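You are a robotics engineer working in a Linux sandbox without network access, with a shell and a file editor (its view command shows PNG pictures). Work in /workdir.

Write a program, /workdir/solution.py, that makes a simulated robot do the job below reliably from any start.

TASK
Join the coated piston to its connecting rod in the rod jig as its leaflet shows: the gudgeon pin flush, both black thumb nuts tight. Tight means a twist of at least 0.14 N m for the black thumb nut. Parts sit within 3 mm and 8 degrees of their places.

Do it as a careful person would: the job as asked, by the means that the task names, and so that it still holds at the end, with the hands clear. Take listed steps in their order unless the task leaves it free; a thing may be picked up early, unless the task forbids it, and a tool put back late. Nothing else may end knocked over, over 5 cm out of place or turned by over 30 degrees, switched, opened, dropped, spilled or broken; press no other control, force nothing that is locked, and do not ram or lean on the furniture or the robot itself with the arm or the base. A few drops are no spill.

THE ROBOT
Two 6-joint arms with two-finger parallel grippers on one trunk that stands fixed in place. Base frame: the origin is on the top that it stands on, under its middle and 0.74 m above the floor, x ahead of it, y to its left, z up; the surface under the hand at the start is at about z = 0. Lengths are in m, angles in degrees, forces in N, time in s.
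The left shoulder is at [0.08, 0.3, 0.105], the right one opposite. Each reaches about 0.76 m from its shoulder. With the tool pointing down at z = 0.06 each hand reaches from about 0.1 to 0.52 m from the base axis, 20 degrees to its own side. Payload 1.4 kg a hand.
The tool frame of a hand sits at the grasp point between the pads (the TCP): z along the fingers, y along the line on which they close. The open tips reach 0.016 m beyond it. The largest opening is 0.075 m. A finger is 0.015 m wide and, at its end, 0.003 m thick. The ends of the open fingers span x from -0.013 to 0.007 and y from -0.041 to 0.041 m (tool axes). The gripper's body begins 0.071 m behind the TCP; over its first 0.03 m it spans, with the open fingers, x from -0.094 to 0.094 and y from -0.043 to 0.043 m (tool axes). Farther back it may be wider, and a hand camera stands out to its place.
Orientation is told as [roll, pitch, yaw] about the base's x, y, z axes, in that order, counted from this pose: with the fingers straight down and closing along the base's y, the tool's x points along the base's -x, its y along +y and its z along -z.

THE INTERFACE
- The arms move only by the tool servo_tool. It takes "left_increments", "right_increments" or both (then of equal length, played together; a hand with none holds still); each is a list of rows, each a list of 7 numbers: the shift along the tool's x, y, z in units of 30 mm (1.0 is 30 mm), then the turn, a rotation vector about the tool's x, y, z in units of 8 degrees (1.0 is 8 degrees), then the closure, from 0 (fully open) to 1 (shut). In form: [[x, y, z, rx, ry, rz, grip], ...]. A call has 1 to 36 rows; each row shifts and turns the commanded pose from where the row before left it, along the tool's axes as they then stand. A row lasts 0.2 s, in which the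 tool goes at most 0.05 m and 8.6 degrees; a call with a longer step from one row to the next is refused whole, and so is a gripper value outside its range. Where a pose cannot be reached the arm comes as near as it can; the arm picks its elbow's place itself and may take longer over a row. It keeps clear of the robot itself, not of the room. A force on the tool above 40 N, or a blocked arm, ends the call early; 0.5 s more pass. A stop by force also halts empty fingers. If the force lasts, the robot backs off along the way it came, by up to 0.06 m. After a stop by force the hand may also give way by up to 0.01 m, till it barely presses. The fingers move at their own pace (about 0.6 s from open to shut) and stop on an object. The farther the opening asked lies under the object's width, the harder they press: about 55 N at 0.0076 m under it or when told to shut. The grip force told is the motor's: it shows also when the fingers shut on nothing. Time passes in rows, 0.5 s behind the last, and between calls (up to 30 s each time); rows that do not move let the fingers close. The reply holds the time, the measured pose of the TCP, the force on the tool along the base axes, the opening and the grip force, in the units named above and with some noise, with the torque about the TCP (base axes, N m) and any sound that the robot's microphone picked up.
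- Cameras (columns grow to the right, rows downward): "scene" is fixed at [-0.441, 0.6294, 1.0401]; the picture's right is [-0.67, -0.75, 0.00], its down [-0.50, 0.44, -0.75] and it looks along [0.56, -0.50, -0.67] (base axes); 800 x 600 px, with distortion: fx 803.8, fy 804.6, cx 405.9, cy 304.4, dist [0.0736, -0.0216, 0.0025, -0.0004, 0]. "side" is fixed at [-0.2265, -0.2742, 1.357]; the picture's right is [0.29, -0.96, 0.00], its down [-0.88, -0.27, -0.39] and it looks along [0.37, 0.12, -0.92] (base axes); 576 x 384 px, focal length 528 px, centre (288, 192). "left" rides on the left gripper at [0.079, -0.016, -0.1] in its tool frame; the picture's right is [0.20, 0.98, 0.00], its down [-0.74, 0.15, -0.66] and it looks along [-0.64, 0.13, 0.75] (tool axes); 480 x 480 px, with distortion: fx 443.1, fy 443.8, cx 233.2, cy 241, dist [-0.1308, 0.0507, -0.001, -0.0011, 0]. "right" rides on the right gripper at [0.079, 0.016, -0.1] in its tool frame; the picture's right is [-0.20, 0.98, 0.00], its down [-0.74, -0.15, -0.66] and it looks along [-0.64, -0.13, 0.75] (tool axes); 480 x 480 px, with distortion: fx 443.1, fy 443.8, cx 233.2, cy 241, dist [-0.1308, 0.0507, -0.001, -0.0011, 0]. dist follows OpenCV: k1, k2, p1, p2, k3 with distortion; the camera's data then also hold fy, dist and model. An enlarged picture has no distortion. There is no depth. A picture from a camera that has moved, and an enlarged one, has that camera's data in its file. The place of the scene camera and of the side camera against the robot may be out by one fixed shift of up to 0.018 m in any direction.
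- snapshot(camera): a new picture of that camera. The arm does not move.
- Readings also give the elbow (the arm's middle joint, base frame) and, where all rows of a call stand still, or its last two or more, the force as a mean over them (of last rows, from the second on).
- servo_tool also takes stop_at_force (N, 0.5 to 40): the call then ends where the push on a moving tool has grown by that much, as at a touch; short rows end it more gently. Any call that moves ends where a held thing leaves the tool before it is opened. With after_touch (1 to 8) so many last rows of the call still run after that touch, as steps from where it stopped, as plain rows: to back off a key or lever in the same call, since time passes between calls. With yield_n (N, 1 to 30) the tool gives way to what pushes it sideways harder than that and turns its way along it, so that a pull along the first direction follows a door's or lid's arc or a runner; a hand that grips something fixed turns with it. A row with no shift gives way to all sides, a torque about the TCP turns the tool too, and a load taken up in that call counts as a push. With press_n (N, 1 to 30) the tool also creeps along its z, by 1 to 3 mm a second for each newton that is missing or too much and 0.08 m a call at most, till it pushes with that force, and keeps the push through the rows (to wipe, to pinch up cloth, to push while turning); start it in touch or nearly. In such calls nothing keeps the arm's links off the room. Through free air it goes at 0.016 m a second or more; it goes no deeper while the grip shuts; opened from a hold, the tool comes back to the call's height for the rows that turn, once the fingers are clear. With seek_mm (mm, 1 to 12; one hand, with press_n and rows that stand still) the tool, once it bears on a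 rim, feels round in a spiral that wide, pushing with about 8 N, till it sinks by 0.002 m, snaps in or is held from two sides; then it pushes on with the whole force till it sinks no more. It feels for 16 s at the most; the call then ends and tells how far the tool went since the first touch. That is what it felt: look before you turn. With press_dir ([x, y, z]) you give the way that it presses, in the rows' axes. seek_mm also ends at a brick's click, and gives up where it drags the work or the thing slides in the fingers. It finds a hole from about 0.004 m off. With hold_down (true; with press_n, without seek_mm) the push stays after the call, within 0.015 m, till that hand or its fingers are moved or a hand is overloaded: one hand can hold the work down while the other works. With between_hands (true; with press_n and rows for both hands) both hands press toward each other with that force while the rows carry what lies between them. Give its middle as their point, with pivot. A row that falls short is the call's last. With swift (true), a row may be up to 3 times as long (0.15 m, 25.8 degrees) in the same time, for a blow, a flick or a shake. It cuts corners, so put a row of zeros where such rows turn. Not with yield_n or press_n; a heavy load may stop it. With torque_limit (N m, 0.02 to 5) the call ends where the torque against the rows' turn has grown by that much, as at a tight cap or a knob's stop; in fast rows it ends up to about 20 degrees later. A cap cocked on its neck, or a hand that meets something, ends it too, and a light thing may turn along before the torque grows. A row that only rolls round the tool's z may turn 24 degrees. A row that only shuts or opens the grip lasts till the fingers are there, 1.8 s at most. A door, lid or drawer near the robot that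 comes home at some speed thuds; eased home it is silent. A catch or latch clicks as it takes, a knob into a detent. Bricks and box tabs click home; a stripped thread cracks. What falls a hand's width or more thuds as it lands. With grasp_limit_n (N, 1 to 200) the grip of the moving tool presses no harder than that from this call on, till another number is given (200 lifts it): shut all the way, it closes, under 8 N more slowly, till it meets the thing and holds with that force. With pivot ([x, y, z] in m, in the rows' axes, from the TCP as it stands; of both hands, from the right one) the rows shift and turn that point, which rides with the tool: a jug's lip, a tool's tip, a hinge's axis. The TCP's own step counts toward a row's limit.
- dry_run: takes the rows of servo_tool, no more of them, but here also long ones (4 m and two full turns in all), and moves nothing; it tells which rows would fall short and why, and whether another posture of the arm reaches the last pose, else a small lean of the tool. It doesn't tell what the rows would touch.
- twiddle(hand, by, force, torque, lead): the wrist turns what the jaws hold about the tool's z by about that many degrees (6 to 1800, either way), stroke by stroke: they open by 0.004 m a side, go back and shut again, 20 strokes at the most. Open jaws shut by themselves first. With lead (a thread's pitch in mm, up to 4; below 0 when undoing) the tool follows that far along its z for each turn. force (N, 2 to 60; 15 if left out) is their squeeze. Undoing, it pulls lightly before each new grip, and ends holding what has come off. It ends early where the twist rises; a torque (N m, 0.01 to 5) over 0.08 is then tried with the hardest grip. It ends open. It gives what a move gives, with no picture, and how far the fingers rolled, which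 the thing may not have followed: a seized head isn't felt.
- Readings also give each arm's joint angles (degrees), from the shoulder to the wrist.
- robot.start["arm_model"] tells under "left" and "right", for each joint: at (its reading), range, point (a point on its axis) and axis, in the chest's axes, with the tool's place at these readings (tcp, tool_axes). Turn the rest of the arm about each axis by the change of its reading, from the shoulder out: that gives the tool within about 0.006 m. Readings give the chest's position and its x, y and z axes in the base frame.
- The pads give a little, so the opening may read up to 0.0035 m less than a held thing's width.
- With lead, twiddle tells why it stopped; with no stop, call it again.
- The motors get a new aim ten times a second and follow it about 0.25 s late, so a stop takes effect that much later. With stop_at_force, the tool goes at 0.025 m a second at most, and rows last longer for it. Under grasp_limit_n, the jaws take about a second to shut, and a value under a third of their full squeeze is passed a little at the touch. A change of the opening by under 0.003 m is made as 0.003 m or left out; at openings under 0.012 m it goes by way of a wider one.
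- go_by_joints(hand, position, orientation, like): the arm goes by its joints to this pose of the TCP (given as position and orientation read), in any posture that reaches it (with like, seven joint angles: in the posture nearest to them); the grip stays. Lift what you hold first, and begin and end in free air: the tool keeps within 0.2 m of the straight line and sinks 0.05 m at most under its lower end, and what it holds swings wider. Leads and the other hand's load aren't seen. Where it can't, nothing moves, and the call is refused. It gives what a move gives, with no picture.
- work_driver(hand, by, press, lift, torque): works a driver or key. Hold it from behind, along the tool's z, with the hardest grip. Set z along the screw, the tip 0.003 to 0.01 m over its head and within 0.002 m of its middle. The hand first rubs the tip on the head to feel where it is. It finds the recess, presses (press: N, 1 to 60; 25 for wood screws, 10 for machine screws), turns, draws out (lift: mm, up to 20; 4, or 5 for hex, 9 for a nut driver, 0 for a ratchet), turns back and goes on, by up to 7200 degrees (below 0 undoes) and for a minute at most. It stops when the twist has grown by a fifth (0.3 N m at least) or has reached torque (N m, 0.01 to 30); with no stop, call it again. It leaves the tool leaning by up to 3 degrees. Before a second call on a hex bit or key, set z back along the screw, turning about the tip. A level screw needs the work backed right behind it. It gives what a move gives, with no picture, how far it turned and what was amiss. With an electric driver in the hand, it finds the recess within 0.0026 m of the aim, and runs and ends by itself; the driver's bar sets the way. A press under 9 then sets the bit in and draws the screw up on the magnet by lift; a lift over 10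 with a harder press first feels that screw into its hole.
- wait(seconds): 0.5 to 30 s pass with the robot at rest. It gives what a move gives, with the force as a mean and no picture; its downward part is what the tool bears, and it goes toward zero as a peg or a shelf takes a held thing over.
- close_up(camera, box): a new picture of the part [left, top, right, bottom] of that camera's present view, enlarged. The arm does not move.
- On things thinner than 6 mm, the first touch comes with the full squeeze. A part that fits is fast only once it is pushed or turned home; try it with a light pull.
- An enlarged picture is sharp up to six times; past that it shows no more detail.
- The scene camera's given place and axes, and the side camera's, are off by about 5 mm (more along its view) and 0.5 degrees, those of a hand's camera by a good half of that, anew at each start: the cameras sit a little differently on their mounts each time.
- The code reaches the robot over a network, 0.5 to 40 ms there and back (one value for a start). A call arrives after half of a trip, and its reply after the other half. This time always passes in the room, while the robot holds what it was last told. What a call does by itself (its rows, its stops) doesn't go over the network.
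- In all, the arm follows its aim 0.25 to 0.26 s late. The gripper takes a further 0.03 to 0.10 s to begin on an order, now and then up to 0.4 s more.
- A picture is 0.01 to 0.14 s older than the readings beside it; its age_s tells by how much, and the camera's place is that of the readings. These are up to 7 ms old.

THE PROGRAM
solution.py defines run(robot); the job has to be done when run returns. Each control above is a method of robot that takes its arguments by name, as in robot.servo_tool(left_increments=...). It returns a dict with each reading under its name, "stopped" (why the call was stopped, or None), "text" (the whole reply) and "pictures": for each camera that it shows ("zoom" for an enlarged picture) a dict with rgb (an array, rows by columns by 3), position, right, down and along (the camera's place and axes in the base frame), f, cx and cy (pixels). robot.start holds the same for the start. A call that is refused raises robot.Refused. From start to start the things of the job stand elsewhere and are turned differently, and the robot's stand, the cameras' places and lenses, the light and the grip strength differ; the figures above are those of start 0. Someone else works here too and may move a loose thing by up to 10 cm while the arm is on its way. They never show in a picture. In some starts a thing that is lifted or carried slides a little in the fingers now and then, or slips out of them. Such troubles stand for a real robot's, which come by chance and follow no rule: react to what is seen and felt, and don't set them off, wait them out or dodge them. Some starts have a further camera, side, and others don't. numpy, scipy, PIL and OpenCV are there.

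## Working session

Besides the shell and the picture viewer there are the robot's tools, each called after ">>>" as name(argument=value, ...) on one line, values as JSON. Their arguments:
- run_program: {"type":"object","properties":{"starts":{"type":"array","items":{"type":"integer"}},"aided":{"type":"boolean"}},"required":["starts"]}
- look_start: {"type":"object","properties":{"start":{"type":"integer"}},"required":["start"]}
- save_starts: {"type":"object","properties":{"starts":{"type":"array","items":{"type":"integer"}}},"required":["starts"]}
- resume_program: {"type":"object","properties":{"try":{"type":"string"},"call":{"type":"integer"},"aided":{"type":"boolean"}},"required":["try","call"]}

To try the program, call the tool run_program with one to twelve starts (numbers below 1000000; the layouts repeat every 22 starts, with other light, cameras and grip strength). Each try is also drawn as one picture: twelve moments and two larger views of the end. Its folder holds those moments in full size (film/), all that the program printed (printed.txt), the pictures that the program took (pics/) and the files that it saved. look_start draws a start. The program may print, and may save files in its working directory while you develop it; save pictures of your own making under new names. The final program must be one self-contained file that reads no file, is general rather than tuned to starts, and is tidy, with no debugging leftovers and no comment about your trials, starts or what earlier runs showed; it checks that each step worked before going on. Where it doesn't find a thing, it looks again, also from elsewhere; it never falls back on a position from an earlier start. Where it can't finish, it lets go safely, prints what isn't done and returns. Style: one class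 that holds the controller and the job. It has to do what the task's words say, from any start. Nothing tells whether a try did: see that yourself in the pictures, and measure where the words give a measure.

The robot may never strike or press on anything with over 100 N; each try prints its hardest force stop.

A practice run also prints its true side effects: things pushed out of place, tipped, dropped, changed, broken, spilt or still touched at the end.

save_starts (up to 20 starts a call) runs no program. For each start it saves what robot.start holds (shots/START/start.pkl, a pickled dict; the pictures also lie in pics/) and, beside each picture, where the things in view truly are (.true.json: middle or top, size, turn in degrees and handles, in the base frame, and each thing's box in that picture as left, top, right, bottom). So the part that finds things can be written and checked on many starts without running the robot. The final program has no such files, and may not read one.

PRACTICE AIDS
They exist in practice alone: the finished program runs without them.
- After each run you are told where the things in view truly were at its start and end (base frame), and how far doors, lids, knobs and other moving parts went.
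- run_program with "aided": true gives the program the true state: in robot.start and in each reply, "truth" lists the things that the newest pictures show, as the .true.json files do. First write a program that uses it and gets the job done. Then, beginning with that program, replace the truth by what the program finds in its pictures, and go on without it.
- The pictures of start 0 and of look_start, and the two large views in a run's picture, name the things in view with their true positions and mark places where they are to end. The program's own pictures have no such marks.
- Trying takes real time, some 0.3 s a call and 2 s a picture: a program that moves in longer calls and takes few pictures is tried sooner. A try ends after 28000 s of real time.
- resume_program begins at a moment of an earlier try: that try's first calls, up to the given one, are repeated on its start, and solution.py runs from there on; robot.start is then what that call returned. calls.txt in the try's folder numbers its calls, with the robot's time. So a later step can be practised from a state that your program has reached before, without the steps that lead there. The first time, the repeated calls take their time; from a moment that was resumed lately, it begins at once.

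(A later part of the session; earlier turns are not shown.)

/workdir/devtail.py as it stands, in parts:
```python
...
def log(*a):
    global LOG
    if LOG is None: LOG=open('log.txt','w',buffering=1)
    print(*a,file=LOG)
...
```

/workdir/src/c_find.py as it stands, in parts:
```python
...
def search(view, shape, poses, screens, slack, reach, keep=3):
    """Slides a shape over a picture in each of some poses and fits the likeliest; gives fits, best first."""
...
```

View /workdir/view/m.png

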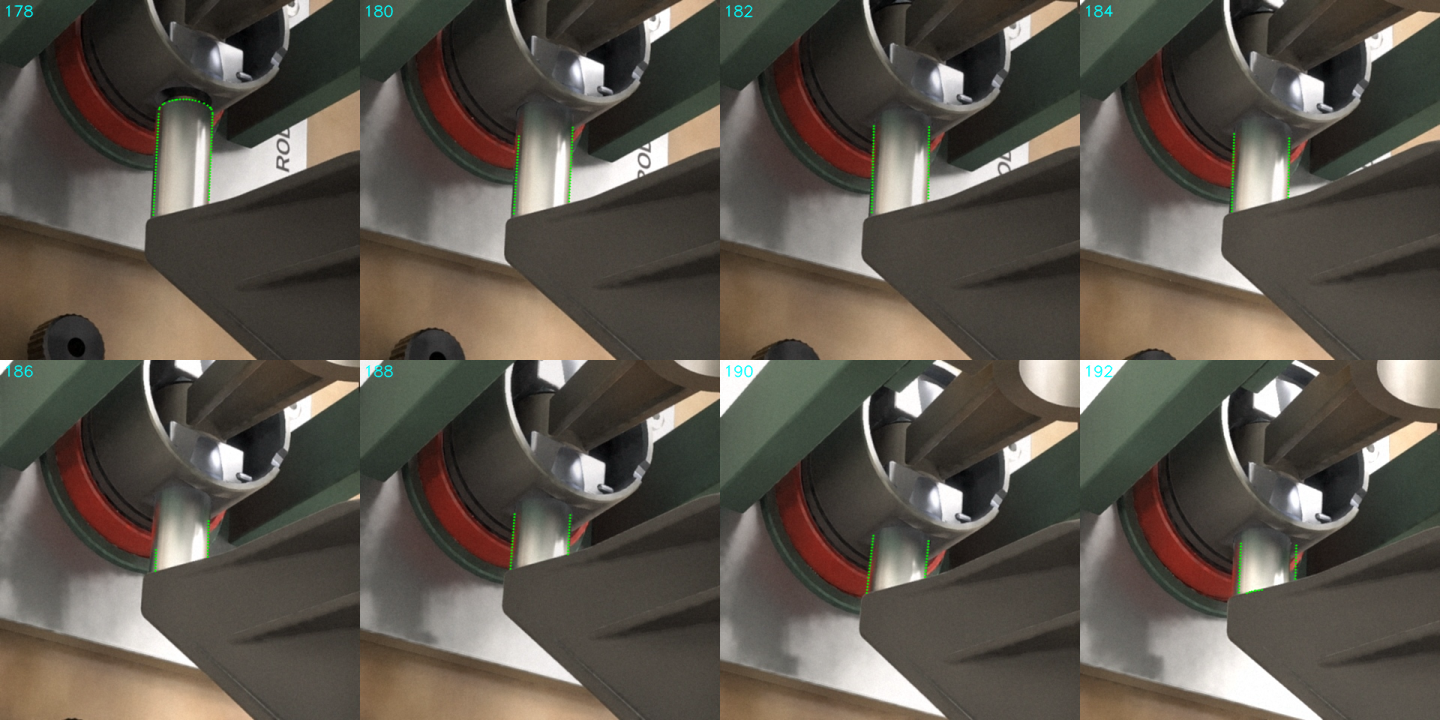

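```bash
cd /workdir; cat > t151.py <<'E'
import glob,re,os,numpy as np
rows=[]
for d in sorted(glob.glob('runs/04[2-9]_start*')+glob.glob('runs/050_start*')):
    if not os.path.exists(d+'/log.txt'): continue
    L=open(d+'/log.txt').read().split('\n'); on=False; prev=None
    for l in L:
        if l.startswith(' thread piston 48'): on=True; prev=None
        if l.startswith('TROUBLE') or l.startswith('  grip'): on=False
        if not on: continue
        m=re.match(r'  #(\d+) (\w) \[(.*)\|(.*)\]',l)
        if not m: prev=None; continue
        v=np.array([float(x) for x in re.findall(r'-?\d+\.\d+',m[3]+' '+m[4])])
        p=re.search(r' (!?)pin(\*?) (\d+)/(\d+) ([\d.]+)',l)
        if prev is not None and abs(v[1])<46.5:
            rows.append((d[5:],int(m[1]),int(p[4]) if p else 0,bool(p and p[2]),bool(p and p[1]),v-prev,abs(v[1])))
        prev=v
for lo,hi in((0,1),(1,40),(40,60),(60,80),(80,120),(120,999)):
    R=[r for r in rows if lo<=r[2]<hi]; D=np.array([r[5] for r in R])
    print(lo,hi,len(R),'star',sum(r[3] for r in R),'miss',sum(r[4] for r in R),'rms',np.sqrt((D**2).mean(0)).round(2),'max',np.abs(D).max(0).round(1))
for r in rows:
    if np.abs(r[5][:3]).max()>1.7 or (r[3] and not r[4]): print(r[0],r[1],r[2],'*'*r[3],'!'*r[4],r[5].round(1),r[6])
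E
python t151.py
```

```text
0 1 226 star 0 miss 0 rms [0.1  0.11 0.07 0.02 0.03 0.21] max [0.8 1.1 0.3 0.1 0.1 1.4]
1 40 102 star 20 miss 9 rms [0.62 0.75 0.55 0.35 0.22 0.48] max [2.4 5.6 3.3 2.  1.  2.7]
40 60 66 star 4 miss 0 rms [0.37 0.36 0.51 0.43 0.15 0.32] max [1.7 1.4 3.2 3.  1.  0.9]
60 80 47 star 5 miss 2 rms [0.76 0.25 0.42 0.64 0.13 0.72] max [3.9 0.6 2.  3.6 0.7 3.5]
80 120 75 star 9 miss 4 rms [0.25 0.23 0.24 0.17 0.1  0.29] max [0.9 0.9 1.1 0.7 0.3 1.1]
120 999 403 star 3 miss 1 rms [0.25 0.15 0.19 0.2  0.07 0.43] max [1.5 0.6 1.1 1.2 0.3 1.7]
042_start1035 179 79 *  [-2.8 -0.4  2.  -3.6 -0.7 -2.4] 29.91
042_start1035 213 115 *  [-0.3 -0.1 -0.1  0.   0.1  0.1] 35.36
043_start1044 200 102 *  [ 0.   0.2  0.   0.2  0.2 -0.6] 42.75
043_start1044 208 16 *  [ 0.   0.1 -0.2 -0.1  0.   0.5] 30.77
043_start1053 191 13 *  [ 1.3 -0.1 -1.3  0.6  0.1  1.1] 39.56
044_start1047 194 42 *  [-0.1 -0.  -1.5  3.  -0.3  0.6] 45.62
044_start1047 196 26   [-1.2  2.6 -0.2 -0.7  1.  -0.3] 44.86
044_start1047 198 10 *  [-2.3 -0.1  0.5 -0.7  0.2  0.1] 40.86
044_start1056 191 82 *  [-0.5  0.1  0.1  0.2 -0.1  0.1] 26.78
044_start1056 193 37 *  [-0.5 -0.1 -0.8 -0.4  0.2  0.6] 25.43
045_start1060 189 40 *  [-1.7 -0.1 -3.2  1.3  0.6  0.4] 39.06
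045_start1060 199 23 *  [ 0.  -0.  -0.1  0.1 -0.1  0. ] 20.17
045_start1060 201 24 *  [ 0.1  0.  -0.1  0.2 -0.   0.3] 20.13
045_start1062 174 39 *  [-0.8  0.   1.1 -0.1  0.  -0.2] 46.49
045_start1062 176 26 *  [-2.1  0.  -2.1  1.  -0.1  0.7] 42.19
045_start1064 170 19 *  [-0.5  0.1  0.4 -0.1 -0.1  0.1] 34.6
045_start1066 190 62 *  [-0.6 -0.6  1.2  0.5 -0.  -0.2] 33.94
047_start211072 177 160 *  [-0.7 -0.5  1.1  0.6 -0.1  1.2] 37.95
047_start901918 184 18 *  [ 0.3  0.  -0.3  0.1  0.1  0.1] 31.33
048_start312982 182 111 *  [-0.9 -0.3  1.   0.6  0.1  1.1] 29.2
048_start321669 192 99 *  [ 0.3  0.1  0.6 -0.3  0.2 -0.1] 19.11
048_start463221 359 35 *  [ 2.4 -0.  -0.8  2.   0.   2.7] 25.13
049_start43973 185 141 *  [-0.1  0.   0.1  0.  -0.   0. ] 41.64
049_start452290 246 11   [-1.7  1.8  0.6  0.   0.1 -0.1] 42.72
049_start704139 196 71 *  [-3.9  0.5 -0.1 -2.4  0.3 -3.5] 26.24
050_start750473 180 53 *  [-1.2  0.  -0.8  0.4  0.1 -0.4] 45.92
050_start750473 188 22   [ 1.2 -5.6  1.   1.7  0.2 -1.2] 27.47
050_start750473 192 35   [0.7 0.8 3.3 1.1 1.  0. ] 26.31
050_start750473 194 35   [ 0.8 -3.   0.5  0.9 -0.1 -0.6] 23.31
050_start750473 196 33   [-0.1 -0.4 -1.8 -0.6 -0.3 -0.9] 22.94
050_start750473 206 42 *  [ 1.1 -0.  -0.5 -0.4 -1.  -0.4] 23.11
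```

```bash
cd /workdir; python off.py 50 3 420 538961:10,324,326,332,341,344; sed -n 84,107p src/b_things.py; sed -n 166,243p src/b_things.py; grep -n "BASE_PLATE\|^SHYNESS\|^ROOMS\|^PICK_GAP\|^BERTH\|^LIFT\|^BACK_OFF" src/b_*.py | cut -c1-220
```

```text
    piston=Record(colour='grey', alike=TWO_WAYS, rests=[UPRIGHT], rare=[OVERTURNED, *ON_SKIRT], slack=FLAT, weight=1.2,
                  squeeze=50, play=spread((0.8, 0.8, 0.3), (0.2, 0.2, 3)),
                  grips=[((0, 0, 41.6), (x, 1, 0), 51.5) for x in (-0.42, -0.33, 0.33, 0.42)]),
    rod=Record(colour='grey', alike=TWO_WAYS, rests=[ON_FACE], rare=[ON_EDGE], slack=FLAT, weight=2.1, squeeze=50,
               play=spread((0.7, 0.9, 0.4), (1, 0.6, 1.5)),
               grips=[((0, 0, z), EX, 23) for z in (30, 36, 41.5)] + [((0, 0, 91), EX, 61.5)]),
    pin=Record(colour='white', alike=ROUND_Y, rests=[UPRIGHT], rare=[ON_FACE], slack=LEANING, weight=0.5, squeeze=40,
               play=spread((0.8, 1.5, 0.4), (0.6, 1, 2)), grips=[((0, 18, 0), EX, 16)]),
    shell=Record(colour='copper', alike=TWO_WAYS, rests=[UPRIGHT, OVERTURNED], rare=[ON_FACE], slack=LEANING, weight=0.1,
                 squeeze=14, play=spread((0.6, 1.2, 0.5), (1.5, 3, 2)),
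                 grips=[((x, 0, z), EY, 21) for x, z in ((0, -18), (9, -15), (15.5, -7))]),
    spool=Record(colour='white', alike=ROUND_Y, rests=[UPRIGHT], rare=[ON_FACE], slack=LEANING, weight=0.3, squeeze=14,
                 play=spread((0.6, 1.3, 0.5), (1.5, 1, 2)), grips=[((0, 0, 0), EY, 30.5)]),
    cap=Record(colour='grey', alike=TWO_WAYS, rests=[UPRIGHT], rare=[OVERTURNED, ON_FACE], slack=FLAT, weight=1.1,
               squeeze=35, play=spread((0.7, 1.2, 0.5), (1.5, 0.8, 1.5)),
               grips=[((x, 0, z), EY, 16) for x, z in ((0, 21), (28, 11))]),
    nut=Record(colour='black', alike=ROUND_Z, rests=[UPRIGHT], rare=[OVERTURNED, ON_FACE], slack=LEANING, weight=0.1,
               squeeze=20, play=spread((0.8, 1.2, 0.7), (1.5, 1.5, 1)), grips=[((0, 0, 14), EY, 20)]))
# Poorer grips, for moving a part on the table when it is hemmed in or has fallen over.
SPARE_GRIPS = dict(cup=[((0, 0, 4), EY, 58.5)], rod=[((24, 0, 67), EY, 15.5)], pin=[((0, 0, 0), EY, 49)],
                   piston=[((0, 0, z), rest[0, :3], 51.5) for z in (5, 30, 41.6) for rest in ON_SKIRT],
                   shell=[((0, 9.4, -0.5), EX, 39)], spool=[((0, 13, 0), EX, 32)],
                   cap=[((0, 7.9, 18.0), EZ, 6.3)], nut=[((0, 0, 9.8), EZ, 19.6)])
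# How many degrees from a rest, and if need be how many mm above the table, a part may be let go.
def on_table(shape, turn, spot=(0, 0), height=0.0):
    """The pose of a shape that lies in some turn with its middle over a spot."""
    middle = carry(turn, shape.middle)
    return frame((spot[0] - middle[0], spot[1] - middle[1], height - carry(turn, shape.points)[:, 2].min())) @ turn


def nearest_up(kind, rests, pose):
    """Of the directions of a part that point up in some rests, the one that does so most nearly in a pose."""
    ups = np.concatenate([(rest @ KINDS[kind].alike)[:, 2, :3] for rest in rests]) @ pose[:3, :3].T
    return ups[np.argmax(ups[:, 2])]


def lies_as_usual(kind, pose):
    return nearest_up(kind, KINDS[kind].rests, pose)[2] > 0.8


def tipped(kind, pose, rests, most):
    """A part's pose on the table, tipped toward the nearest of some rests by some degrees at most."""
    shape, up = SHAPES[kind], nearest_up(kind, rests, pose)
    turn = turned(np.cross(up, EZ) / (np.hypot(*up[:2]) + 1e-9), min(angle_between(up, EZ), most))
    return on_table(shape, turn @ frame(axes=pose[:3, :3]), carry(pose, shape.middle), carry(pose, shape.points)[:, 2].min())


def release_pose(kind, pose, former):
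    """How a part that lay in a former pose is let go so that it tips into a pose. A shell rolls off its tip."""
    if kind == 'shell' and pose[2, 2] > 0.9 and former[2, 2] < -0.9:
        return on_table(SHAPES[kind], frame(axes=pose[:3, :3]) @ turned(EY, 98), pose[:2, 3])
    return tipped(kind, pose, [former], LEANS[kind])


def pinch_width(shape, tool, width):
    """The opening at which the fingers, opened round a width, meet a shape, with 1.5 mm to spare round them."""
    x, y, z = carry(inverse(tool), cloud(shape, 2 * MM)).T
    depth, back, front, _, _, outer = (np.array(FINGER)[::-1] * MM).T
    inside = np.min([x - np.interp(z, depth, back), np.interp(z, depth, front) - x, depth[-1] - z,
                     width / 2 + 2 * PICK_GAP + np.interp(z, depth, outer) - np.abs(y)], axis=0)
    return 2 * np.abs(y[inside > -1.5 * MM]).max() if z.min() > -0.055 else np.inf


@cache
def grasps(kind, spare=False):
    """The ways to hold a kind of part: the tool's poses in its axes, the widths and how good each hold is."""
    found, tried = [], set()
    grips = [(*grip, 0) for grip in KINDS[kind].grips] + [(*grip, 4) for grip in SPARE_GRIPS.get(kind, []) * spare]
    for (point, line, width, penalty), side in product(grips, (1, -1)):
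        y = side * unit(np.array(line, float))
        z = -EY if y[2] else -EZ
        level = frame(np.array(point) * MM, np.c_[np.cross(y, z), y, z])
        for tilt in range(0, 360, 5):
            centred = level @ turned(EY, tilt)
            alike = [tuple(each.ravel()) for each in (KINDS[kind].alike @ centred).round(4)]
            if alike[0] in tried:
                continue
            tried.update(alike)
            for bite, back in product((2.3, 3.8, 5.3, 7.3, 11), (0, 2.5)):
                tool = centred @ frame((back * MM, 0, (bite - FINGER[0][0]) * MM))
                pinch = pinch_width(SHAPES[kind], tool, width * MM)
                if pinch < (width + 3) * MM:
                    merit = np.interp(bite, (2, 5, 11), (2, 6, 7)) + 0.05 * back * (bite - 4) - penalty
                    found.append((tool, pinch, merit))
    return Record(**dict(zip(('tools', 'widths', 'merits'), map(np.array, zip(*found)))))


def nut_grasp(tilt):
    """The tool's pose in a nut's axes, with the fingers on all of its knurl and tilted about the line between them."""
    return frame((0, 0, 14 * MM), DOWN) @ turned(EY, tilt) @ frame((4 * MM, 0, (6 - FINGER[0][0]) * MM))


NUT_TILTS = np.arange(-25, 26, 5)
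NUT_GRASPS = Record(tools=np.array([nut_grasp(tilt) for tilt in NUT_TILTS]), widths=np.full(len(NUT_TILTS), 20 * MM),
                    merits=6 - np.abs(NUT_TILTS) / 10)


def setting_grasps(kind):
    return NUT_GRASPS if kind == 'nut' else grasps(kind)


@cache
src/b_arm.py:30:BACK_OFF, LIFT, PICK_GAP, RELEASE_GAP = np.array([45, 40, 5, 3]) * MM
src/b_arm.py:31:ROOMS = np.array([2, 1.2, 0.7]) * MM
src/b_arm.py:32:SHYNESS, BERTH = 16 * MM, 5 * MM
src/b_models.py:42:BASE_PLATE = mesh(block(-37, 37, -100, 100, 0, 5))
```

View /workdir/view/m.png

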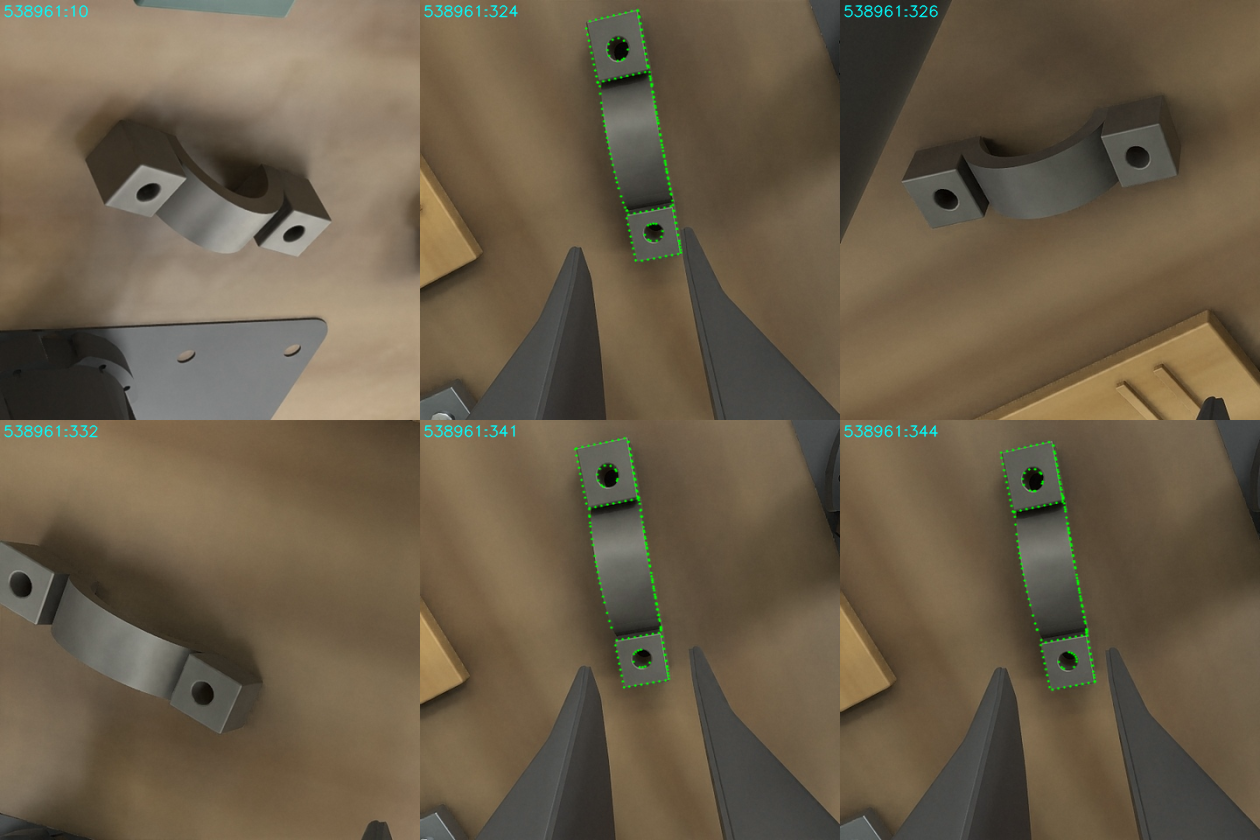

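```bash
cd /workdir && wc -l src/*.py && cat src/g_look.py
```

```text
   200 src/a_geom.py
   128 src/b_arm.py
    77 src/b_models.py
   265 src/b_things.py
   193 src/c_find.py
   210 src/c_vision.py
   297 src/f_move.py
   283 src/g_look.py
   153 src/h_parts.py
   783 src/i_hands.py
    37 src/j_job.py
     4 src/z_run.py
  2630 total

    # ------------------------------------------------------------ looking

    def find_mount(self, hand):
        """Where a hand's camera truly sits on the tool, from how it sees the fingers."""
        view, tool = make_view(self.robot.start['pictures'][hand]), read_tool(self.robot.start, hand)
        *fingers, palm = hand_bodies(tool, self.arms[hand].opening, SEEN_FINGERS)
        guesses = np.array(list(product((-5, 0, 5), (-5, 0, 5), (-12, -4, 4, 12)))) * MM
        fits = [fit([view], fingers, [palm], view.pose, spread([3, 3, 5], 0.12), (22, 14, 8, 5, 3, 3),
                    view.pose @ frame(guess) @ inverse(view.pose), 4) for guess in guesses]
        return inverse(max(fits, key=lambda each: each.score).move @ tool) @ view.pose

    def picture(self, camera, around=None, size=None):
        """A view from a camera, whole or enlarged to a size round a point."""
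        self.loosen()
        if around is None:
            view = make_view(self.robot.snapshot(camera=camera)['pictures'][camera])
            self.lenses[camera] = Record(camera=camera, pose=view.pose, focal=view.focal, centre=view.centre, size=view.size)
        else:
            whole = self.lenses[camera]
            self.place_view(whole)
            half = np.clip(size * pixels_per_metre(whole, around) / 2, whole.size[0] / 12, whole.size[1] / 2 - 1)
            middle = np.clip(project(whole, around), half, whole.size - 1 - half)
            box = np.r_[middle - half, middle + half].round().astype(int).tolist()
            view = make_view(self.robot.close_up(camera=camera, box=box)['pictures']['zoom'])
        view.camera = camera
        self.place_view(view)
        if camera not in self.wood:
            self.wood[camera] = wood_hue(view)
        return view

    def place_view(self, view):
        """Gives a new view its camera's true pose, as far as it is known, and what of the robot may hide things."""
        view.screens = self.trunk() + [(shape, pose) for hand in HANDS for shape, pose in self.bodies(hand)
                                       if shape is not CAMERA_BODY.get(view.camera)]
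        if view.camera in HANDS:
            view.pose = self.tool(view.camera) @ self.arms[view.camera].mount

    # ------------------------------------------------------------ one Kalman filter for the arms, cameras and parts

    def allot(self, spreads):
        """Makes room in the covariance for some further errors."""
        start = len(self.doubt)
        self.doubt = block_diag(self.doubt, np.diag(np.square(spreads)))
        return slice(start, len(self.doubt))

    def tool_effects(self, hand, point):
        """How a point of a hand moves and turns for each of the errors."""
        arm, effects = self.arms[hand], np.zeros((6, len(self.doubt)))
        joints = joint_effects(arm.base, self.joints(hand), point)
        effects[:, arm.slot] = np.c_[joints, joints, np.eye(6, 3), np.zeros((6, 6))]
        return effects

    def camera_effects(self, hand, point):
        effects = self.tool_effects(hand, point)
        effects[:, self.arms[hand].slot][:, MOUNT] = twist_effects(self.tool(hand), point)
        return effects

    def thing_effects(self, thing, point):
        effects = np.zeros((6, len(self.doubt)))
        for hand, arm in self.arms.items():
            if arm.load is thing:
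                effects = self.tool_effects(hand, point)
        effects[:, thing.slot] = twist_effects(thing.pose, point)
        return effects

    def fade(self, slot, kept, spreads):
        """Forgets a share of what was learnt about some errors, which have these spreads when nothing is known."""
        self.doubt[:, slot] *= kept
        self.doubt[slot] = (self.doubt[slot].T * kept).T
        self.doubt[slot, slot] += np.diag((1 - kept ** 2) * np.square(spreads))

    def loosen(self):
        """Forgets what was learnt about the joints' play, as far as they have moved since."""
        for arm in self.arms.values():
            moved, kept = np.abs(arm.read - arm.sighted), np.ones(len(ARM_DOUBT))
            if moved.max() > 0.1 * DEG:
                kept[PLAY] = np.exp(-(moved + 0.3 * moved.max()) / (6 * DEG) - 0.02)
                self.fade(arm.slot, kept, ARM_DOUBT)
                arm.errors, arm.sighted = arm.errors * kept, arm.read
        self.note(self.readings)

    def jostle(self, part, kept):
        """Allows for a part that is in place having moved within its play."""
        place = self.jig.pose @ part.place
        part.pose = place @ twist_pose(kept * pose_twist(inverse(place) @ part.pose))
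        self.fade(part.slot, kept, KINDS[part.kind].play)

    def unsettle(self, part, millimetres, degrees, axes=None, anew=False):
        """Allows for a part having moved by about so much, along and about some axes through its middle."""
        middle = carry(part.pose, part.shape.middle)
        moves = np.linalg.solve(twist_effects(part.pose, middle), twist_effects(frame(middle, axes), middle))
        moves = moves * spread(millimetres, degrees)
        if anew:
            self.doubt[part.slot] = self.doubt[:, part.slot] = 0
        self.doubt[part.slot, part.slot] += moves @ moves.T

    def correct(self, change):
        for part in self.parts:
            if part.pose is not None:
                part.pose = part.pose @ twist_pose(change[part.slot])
        for thing, hand in product([self.jig, *self.parts], HANDS):
            thing.biases[hand].value += change[thing.biases[hand].slot]
        for hand, arm in self.arms.items():
            arm.errors = arm.errors + change[arm.slot]
            arm.base = frame(arm.errors[SHIFT]) @ ARM_BASE[hand]
            arm.mount = twist_pose(arm.errors[MOUNT]) @ arm.given_mount
            if arm.load:
                arm.hold = arm.hold @ twist_pose(change[arm.load.slot])
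        self.note(self.readings)

    def sight(self, view, thing):
        """Fits a thing to a view and learns from it; tells whether it was there, or None if it could not show.

        A fit has a bias that stays while the thing is seen from the same side. A part that is not yet in place and
        not quite where it should be is taken to have slid, if it fits well nearby."""
        middle, screens = carry(thing.pose, thing.shape.middle), self.things(thing)
        count = len(visible_edges(view, [(thing.shape, thing.pose)], screens, 4)[0])
        if count < max(25, 0.25 * min(pixels_per_metre(view, middle) * thing.shape.radius, 200)):
            return None
        bias, sight = thing.biases[view.camera], unit(view.pose[:3, 3] - middle) @ thing.pose[:3, :3]
        kept = np.exp(-angle_between(sight, bias.sight) / 20 - abs(np.log(count / bias.count)) - 0.005)
        self.fade(bias.slot, kept, np.ones(6))
        bias.value, bias.sight, bias.count = kept * bias.value, sight, count
        effects = self.thing_effects(thing, middle) - self.camera_effects(view.camera, middle)
        slack = np.sqrt(np.diag(effects @ self.doubt @ effects.T))
        effects[:, bias.slot] = root = square_root(blur(view, [(thing.shape, thing.pose)], screens, middle, spread(3, 3)))

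        def seeming():
            return frame(middle) @ twist_pose(root @ bias.value) @ frame(-middle) @ thing.pose

        prior = effects @ self.doubt @ effects.T
        result = locate(view, thing.shape, seeming(), screens, prior, np.minimum(slack, np.sqrt(np.diag(prior))), self.rng)
        if thing.place is None and (result.score < LEAST_SCORE or result.twist @ np.linalg.solve(prior, result.twist) > 25):
            wider = prior + np.diag(spread(3, 3) ** 2)
            other = locate(view, thing.shape, seeming(), screens, wider, np.sqrt(np.diag(wider)), self.rng)
            if other.score > max(LEAST_SCORE, result.score + 0.03) and other.count > max(25, count / 2):
                self.unsettle(thing, 3, 3)
                prior, result = wider, other
        if result.score < LEAST_SCORE - 0.04:
            return False
        seen = inverse(view.pose) @ result.move @ seeming()
        for _ in range(3):
            self.correct(self.doubt @ effects.T @ np.linalg.solve(prior, gap_at(middle, seeming(), view.pose @ seen)))
            self.place_view(view)
        gain = self.doubt @ effects.T @ np.linalg.inv(prior)
        self.doubt = self.doubt - gain @ (prior - result.covariance) @ gain.T
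        return True

    def take_bearings(self, hand):
        """Learns where a hand's camera is from the jig in a whole picture; tells whether the jig was there."""
        return self.sight(self.picture(hand), self.jig)

    def enlarge(self, hand, part, mates):
        """A view of a part in which the jig and some mates have been sighted. Where most of these don't fit, the camera
        is not where it seems to be, and takes its bearings anew."""
        for again in (False, True):
            view = self.picture(hand, carry(part.pose, part.shape.middle), 2 * part.shape.radius + 0.05)
            fits = [self.sight(view, thing) for thing in [self.jig, *mates]]
            if again or fits.count(False) <= max(1, fits.count(True) - 1):
                return view
            slot = self.arms[hand].slot
            self.doubt[slot, slot][PLAY, PLAY] += np.eye(6) * (0.5 * DEG) ** 2
            self.take_bearings(hand)

    def look_at(self, hand, part, mates=()):
        return self.sight(self.enlarge(hand, part, mates), part)

    # ------------------------------------------------------------ finding the jig and what stands round it

    def jig_in(self, view):
        """The pose of the jig in a view from afar, or None."""
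        bench, colours = bench_in(view, 100), colour_maps(view, self.wood[view.camera])
        spots = blob_spots(view, colours['green'] * bench, 0.05, 0.055, 4)
        spots += blob_spots(view, colours['grey'] * bench, 0.1, 0, 5)
        poses = [frame(spot * [1, 1, 0]) @ turned(EZ, yaw) for spot in spots for yaw in range(-30, 31, 10)]
        fits = search(view, JIG, poses, [], FLAT, 0.05)
        if not fits or fits[0].score < LEAST_SCORE or fits[0].count < 120:
            return None
        spot, yaw = ray_at_height(view, project(view, fits[0].pose[:3, 3]), 0), rotation_vector(fits[0].pose)[2]
        return frame(spot) @ turned(EZ, yaw / DEG)

    def find_jig(self):
        """Finds the jig, and the leaflet beside it, from afar; the arms swing aside till both show clearly."""
        clearest = -1
        for swing in (25, 0, -35):
            for hand, side in zip(HANDS, (1, -1)):
                self.travel(hand, PARKED + [side * swing * DEG, 0, 0, 0, 0, 0])
            for camera in sorted(self.robot.start['pictures'], key=lambda camera: camera in HANDS):
                if self.jig.pose is None or camera not in HANDS:
                    view = self.picture(camera)
                    jig = self.jig_in(view)
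                    clearness, leaflet = (-1, None) if jig is None else self.leaflet_in(view, jig)
                    if clearness > clearest:
                        clearest, self.jig.pose = clearness, jig
                        self.room.update(furniture=(FURNITURE, jig), leaflet=leaflet)
                    if clearest > 0.55:
                        return
        if self.jig.pose is None:
            raise Trouble('the jig was not found')

    def leaflet_in(self, view, jig):
        """How clearly a view from afar shows the leaflet, and the room to leave for it: a whole strip if it is not seen."""
        poses = [jig @ frame((0.2, y, 0)) @ turned(EZ, yaw) for y in (-0.1, 0, 0.1) for yaw in range(-8, 9, 2)]
        white = colour_maps(view, self.wood[view.camera])['white']
        covered = silhouette(view, view.screens, 4)
        fits = search(view, LEAFLET, poses, [], FLAT * [1, 1, 0.1, 0.2, 0.2, 1], 0.06, 6)
        for each in fits:
            each.shown, each.colour, each.around = colour_match(view, white, LEAFLET, each.pose, covered)
        best = max(fits, key=lambda each: each.score * np.sqrt(each.shown) * (each.colour - each.around + 0.1))
        if best.score < 0.5 or best.shown < 0.25 or best.colour < max(0.5, best.around) or abs(best.pose[2, 3]) > 0.06:
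            return 0, (LEAFLET_ZONE, jig)
        return best.score * best.shown, (LEAFLET_ROOM, lowered(view.pose[:3, 3], LEAFLET, best.pose))

    def find_tray(self, view):
        """Looks for the tray beside the jig, in each view that shows more of its outline than those before."""
        usual = self.jig.pose @ frame((-0.08, -0.2, 0))
        shown = len(visible_edges(view, [(TRAY, usual)], [], 4)[0])
        if shown > max(60, self.tray_shown):
            best = search(view, TRAY, [usual @ turned(EZ, yaw) for yaw in range(-6, 7, 3)], [], FLAT, 0.04)[0]
            if best.score > 0.55:
                self.room['tray'], self.tray_shown = (TRAY, lowered(view.pose[:3, 3], TRAY, best.pose)), shown

    def park(self, hand):
        return self.travel(hand, PARKED)

    def calibrating_views(self, hand, count=5):
        """Looks at the jig from postures as unlike each other as may be, view by view."""
        options = self.viewpoints(hand, carry(self.jig.pose, JIG.middle), (0.24, 0.4), (35, 90), 5000)
        tried, good = [], 0
        while good < count and len(tried) < 3 * count and len(options):
            if good:
                choice = np.argmax(np.linalg.norm(options[:, None] - tried, axis=2).min(1))
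            else:
                choice = np.argmin(np.linalg.norm(options - np.median(options, axis=0), axis=1))
            tried.append(options[choice])
            options = np.delete(options, choice, axis=0)
            if self.travel(hand, tried[-1]):
                view = self.picture(hand)
                if self.sight(view, self.jig):
                    good += 1
                    if good > 1:
                        yield view
        if good < 3:
            raise Trouble('the %s hand could not see the jig' % hand)

    def cells_shown(self, view, cells, screens):
        """Tells for each spot of the table whether a view shows it, and all round it, sharply enough."""
        points = (cells[:, None] + [[0.03, 0, 0.01], [-0.03, 0, 0.01], [0, 0.03, 0.01], [0, -0.03, 0.01]]).reshape(-1, 3)
        seen = carry(inverse(view.pose), points)
        spots = pixels(view, seen)
        shown = ((spots > 0) & (spots < view.size)).all(1) & (np.linalg.norm(seen, axis=1) < 0.5)
        shown &= unit(view.pose[:3, 3] - points)[:, 2] > 0.6
        shown[shown] = ~hidden(view, seen[shown], front_triangles(view, screens + [(POSTS, self.jig.pose)]))
        return shown.reshape(-1, 4).all(1)

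    def scanning_views(self, hand, cells):
        """Takes views from above, one by one, till the hand has seen what it can of some spots of the table."""
        arm = self.arms[hand]
        options = np.concatenate([self.viewpoints(hand, cell, (0.25, 0.42), (50, 90), 300)[:10]
                                  for cell in cells[::len(cells) // 25 + 1]] + [np.zeros((0, 6))])
        lens, shown = Record(**vars(self.lenses[hand])), np.zeros((len(options), len(cells)), bool)
        for k, tool in enumerate(forward(arm.base, options)):
            lens.pose = tool @ arm.mount
            shown[k] = self.cells_shown(lens, cells, hand_bodies(tool, arm.opening))
        while shown.any():
            choice = np.argmax(shown.sum(1))
            shown[choice] = False
            if self.travel(hand, options[choice]):
                view = self.picture(hand)
                self.sight(view, self.jig)
                shown &= ~self.cells_shown(view, cells, view.screens)
                yield view

    def table_cells(self, apart=0.1):
        """Spots of the table where a part may lie: not under the leaflet, and apart from the robot."""
        cells = carry(self.jig.pose, list(product(np.arange(-0.23, 0.27, 0.035), np.arange(-0.32, 0.32, 0.035), [0])))
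        for centre in (ARM_BASE['left'], ARM_BASE['right'], np.eye(4)):
            cells = cells[np.linalg.norm(cells - centre[:3, 3], axis=1) > apart]
        leaflet, pose = self.room['leaflet']
        beyond = (carry(inverse(pose), cells)[:, :2] > leaflet.points[:, :2].min(0)).all(1)
        beyond &= carry(inverse(pose), cells)[:, 1] < leaflet.points[:, 1].max()
        return cells[(cells[:, 0] > 0.06) & ~beyond]
```

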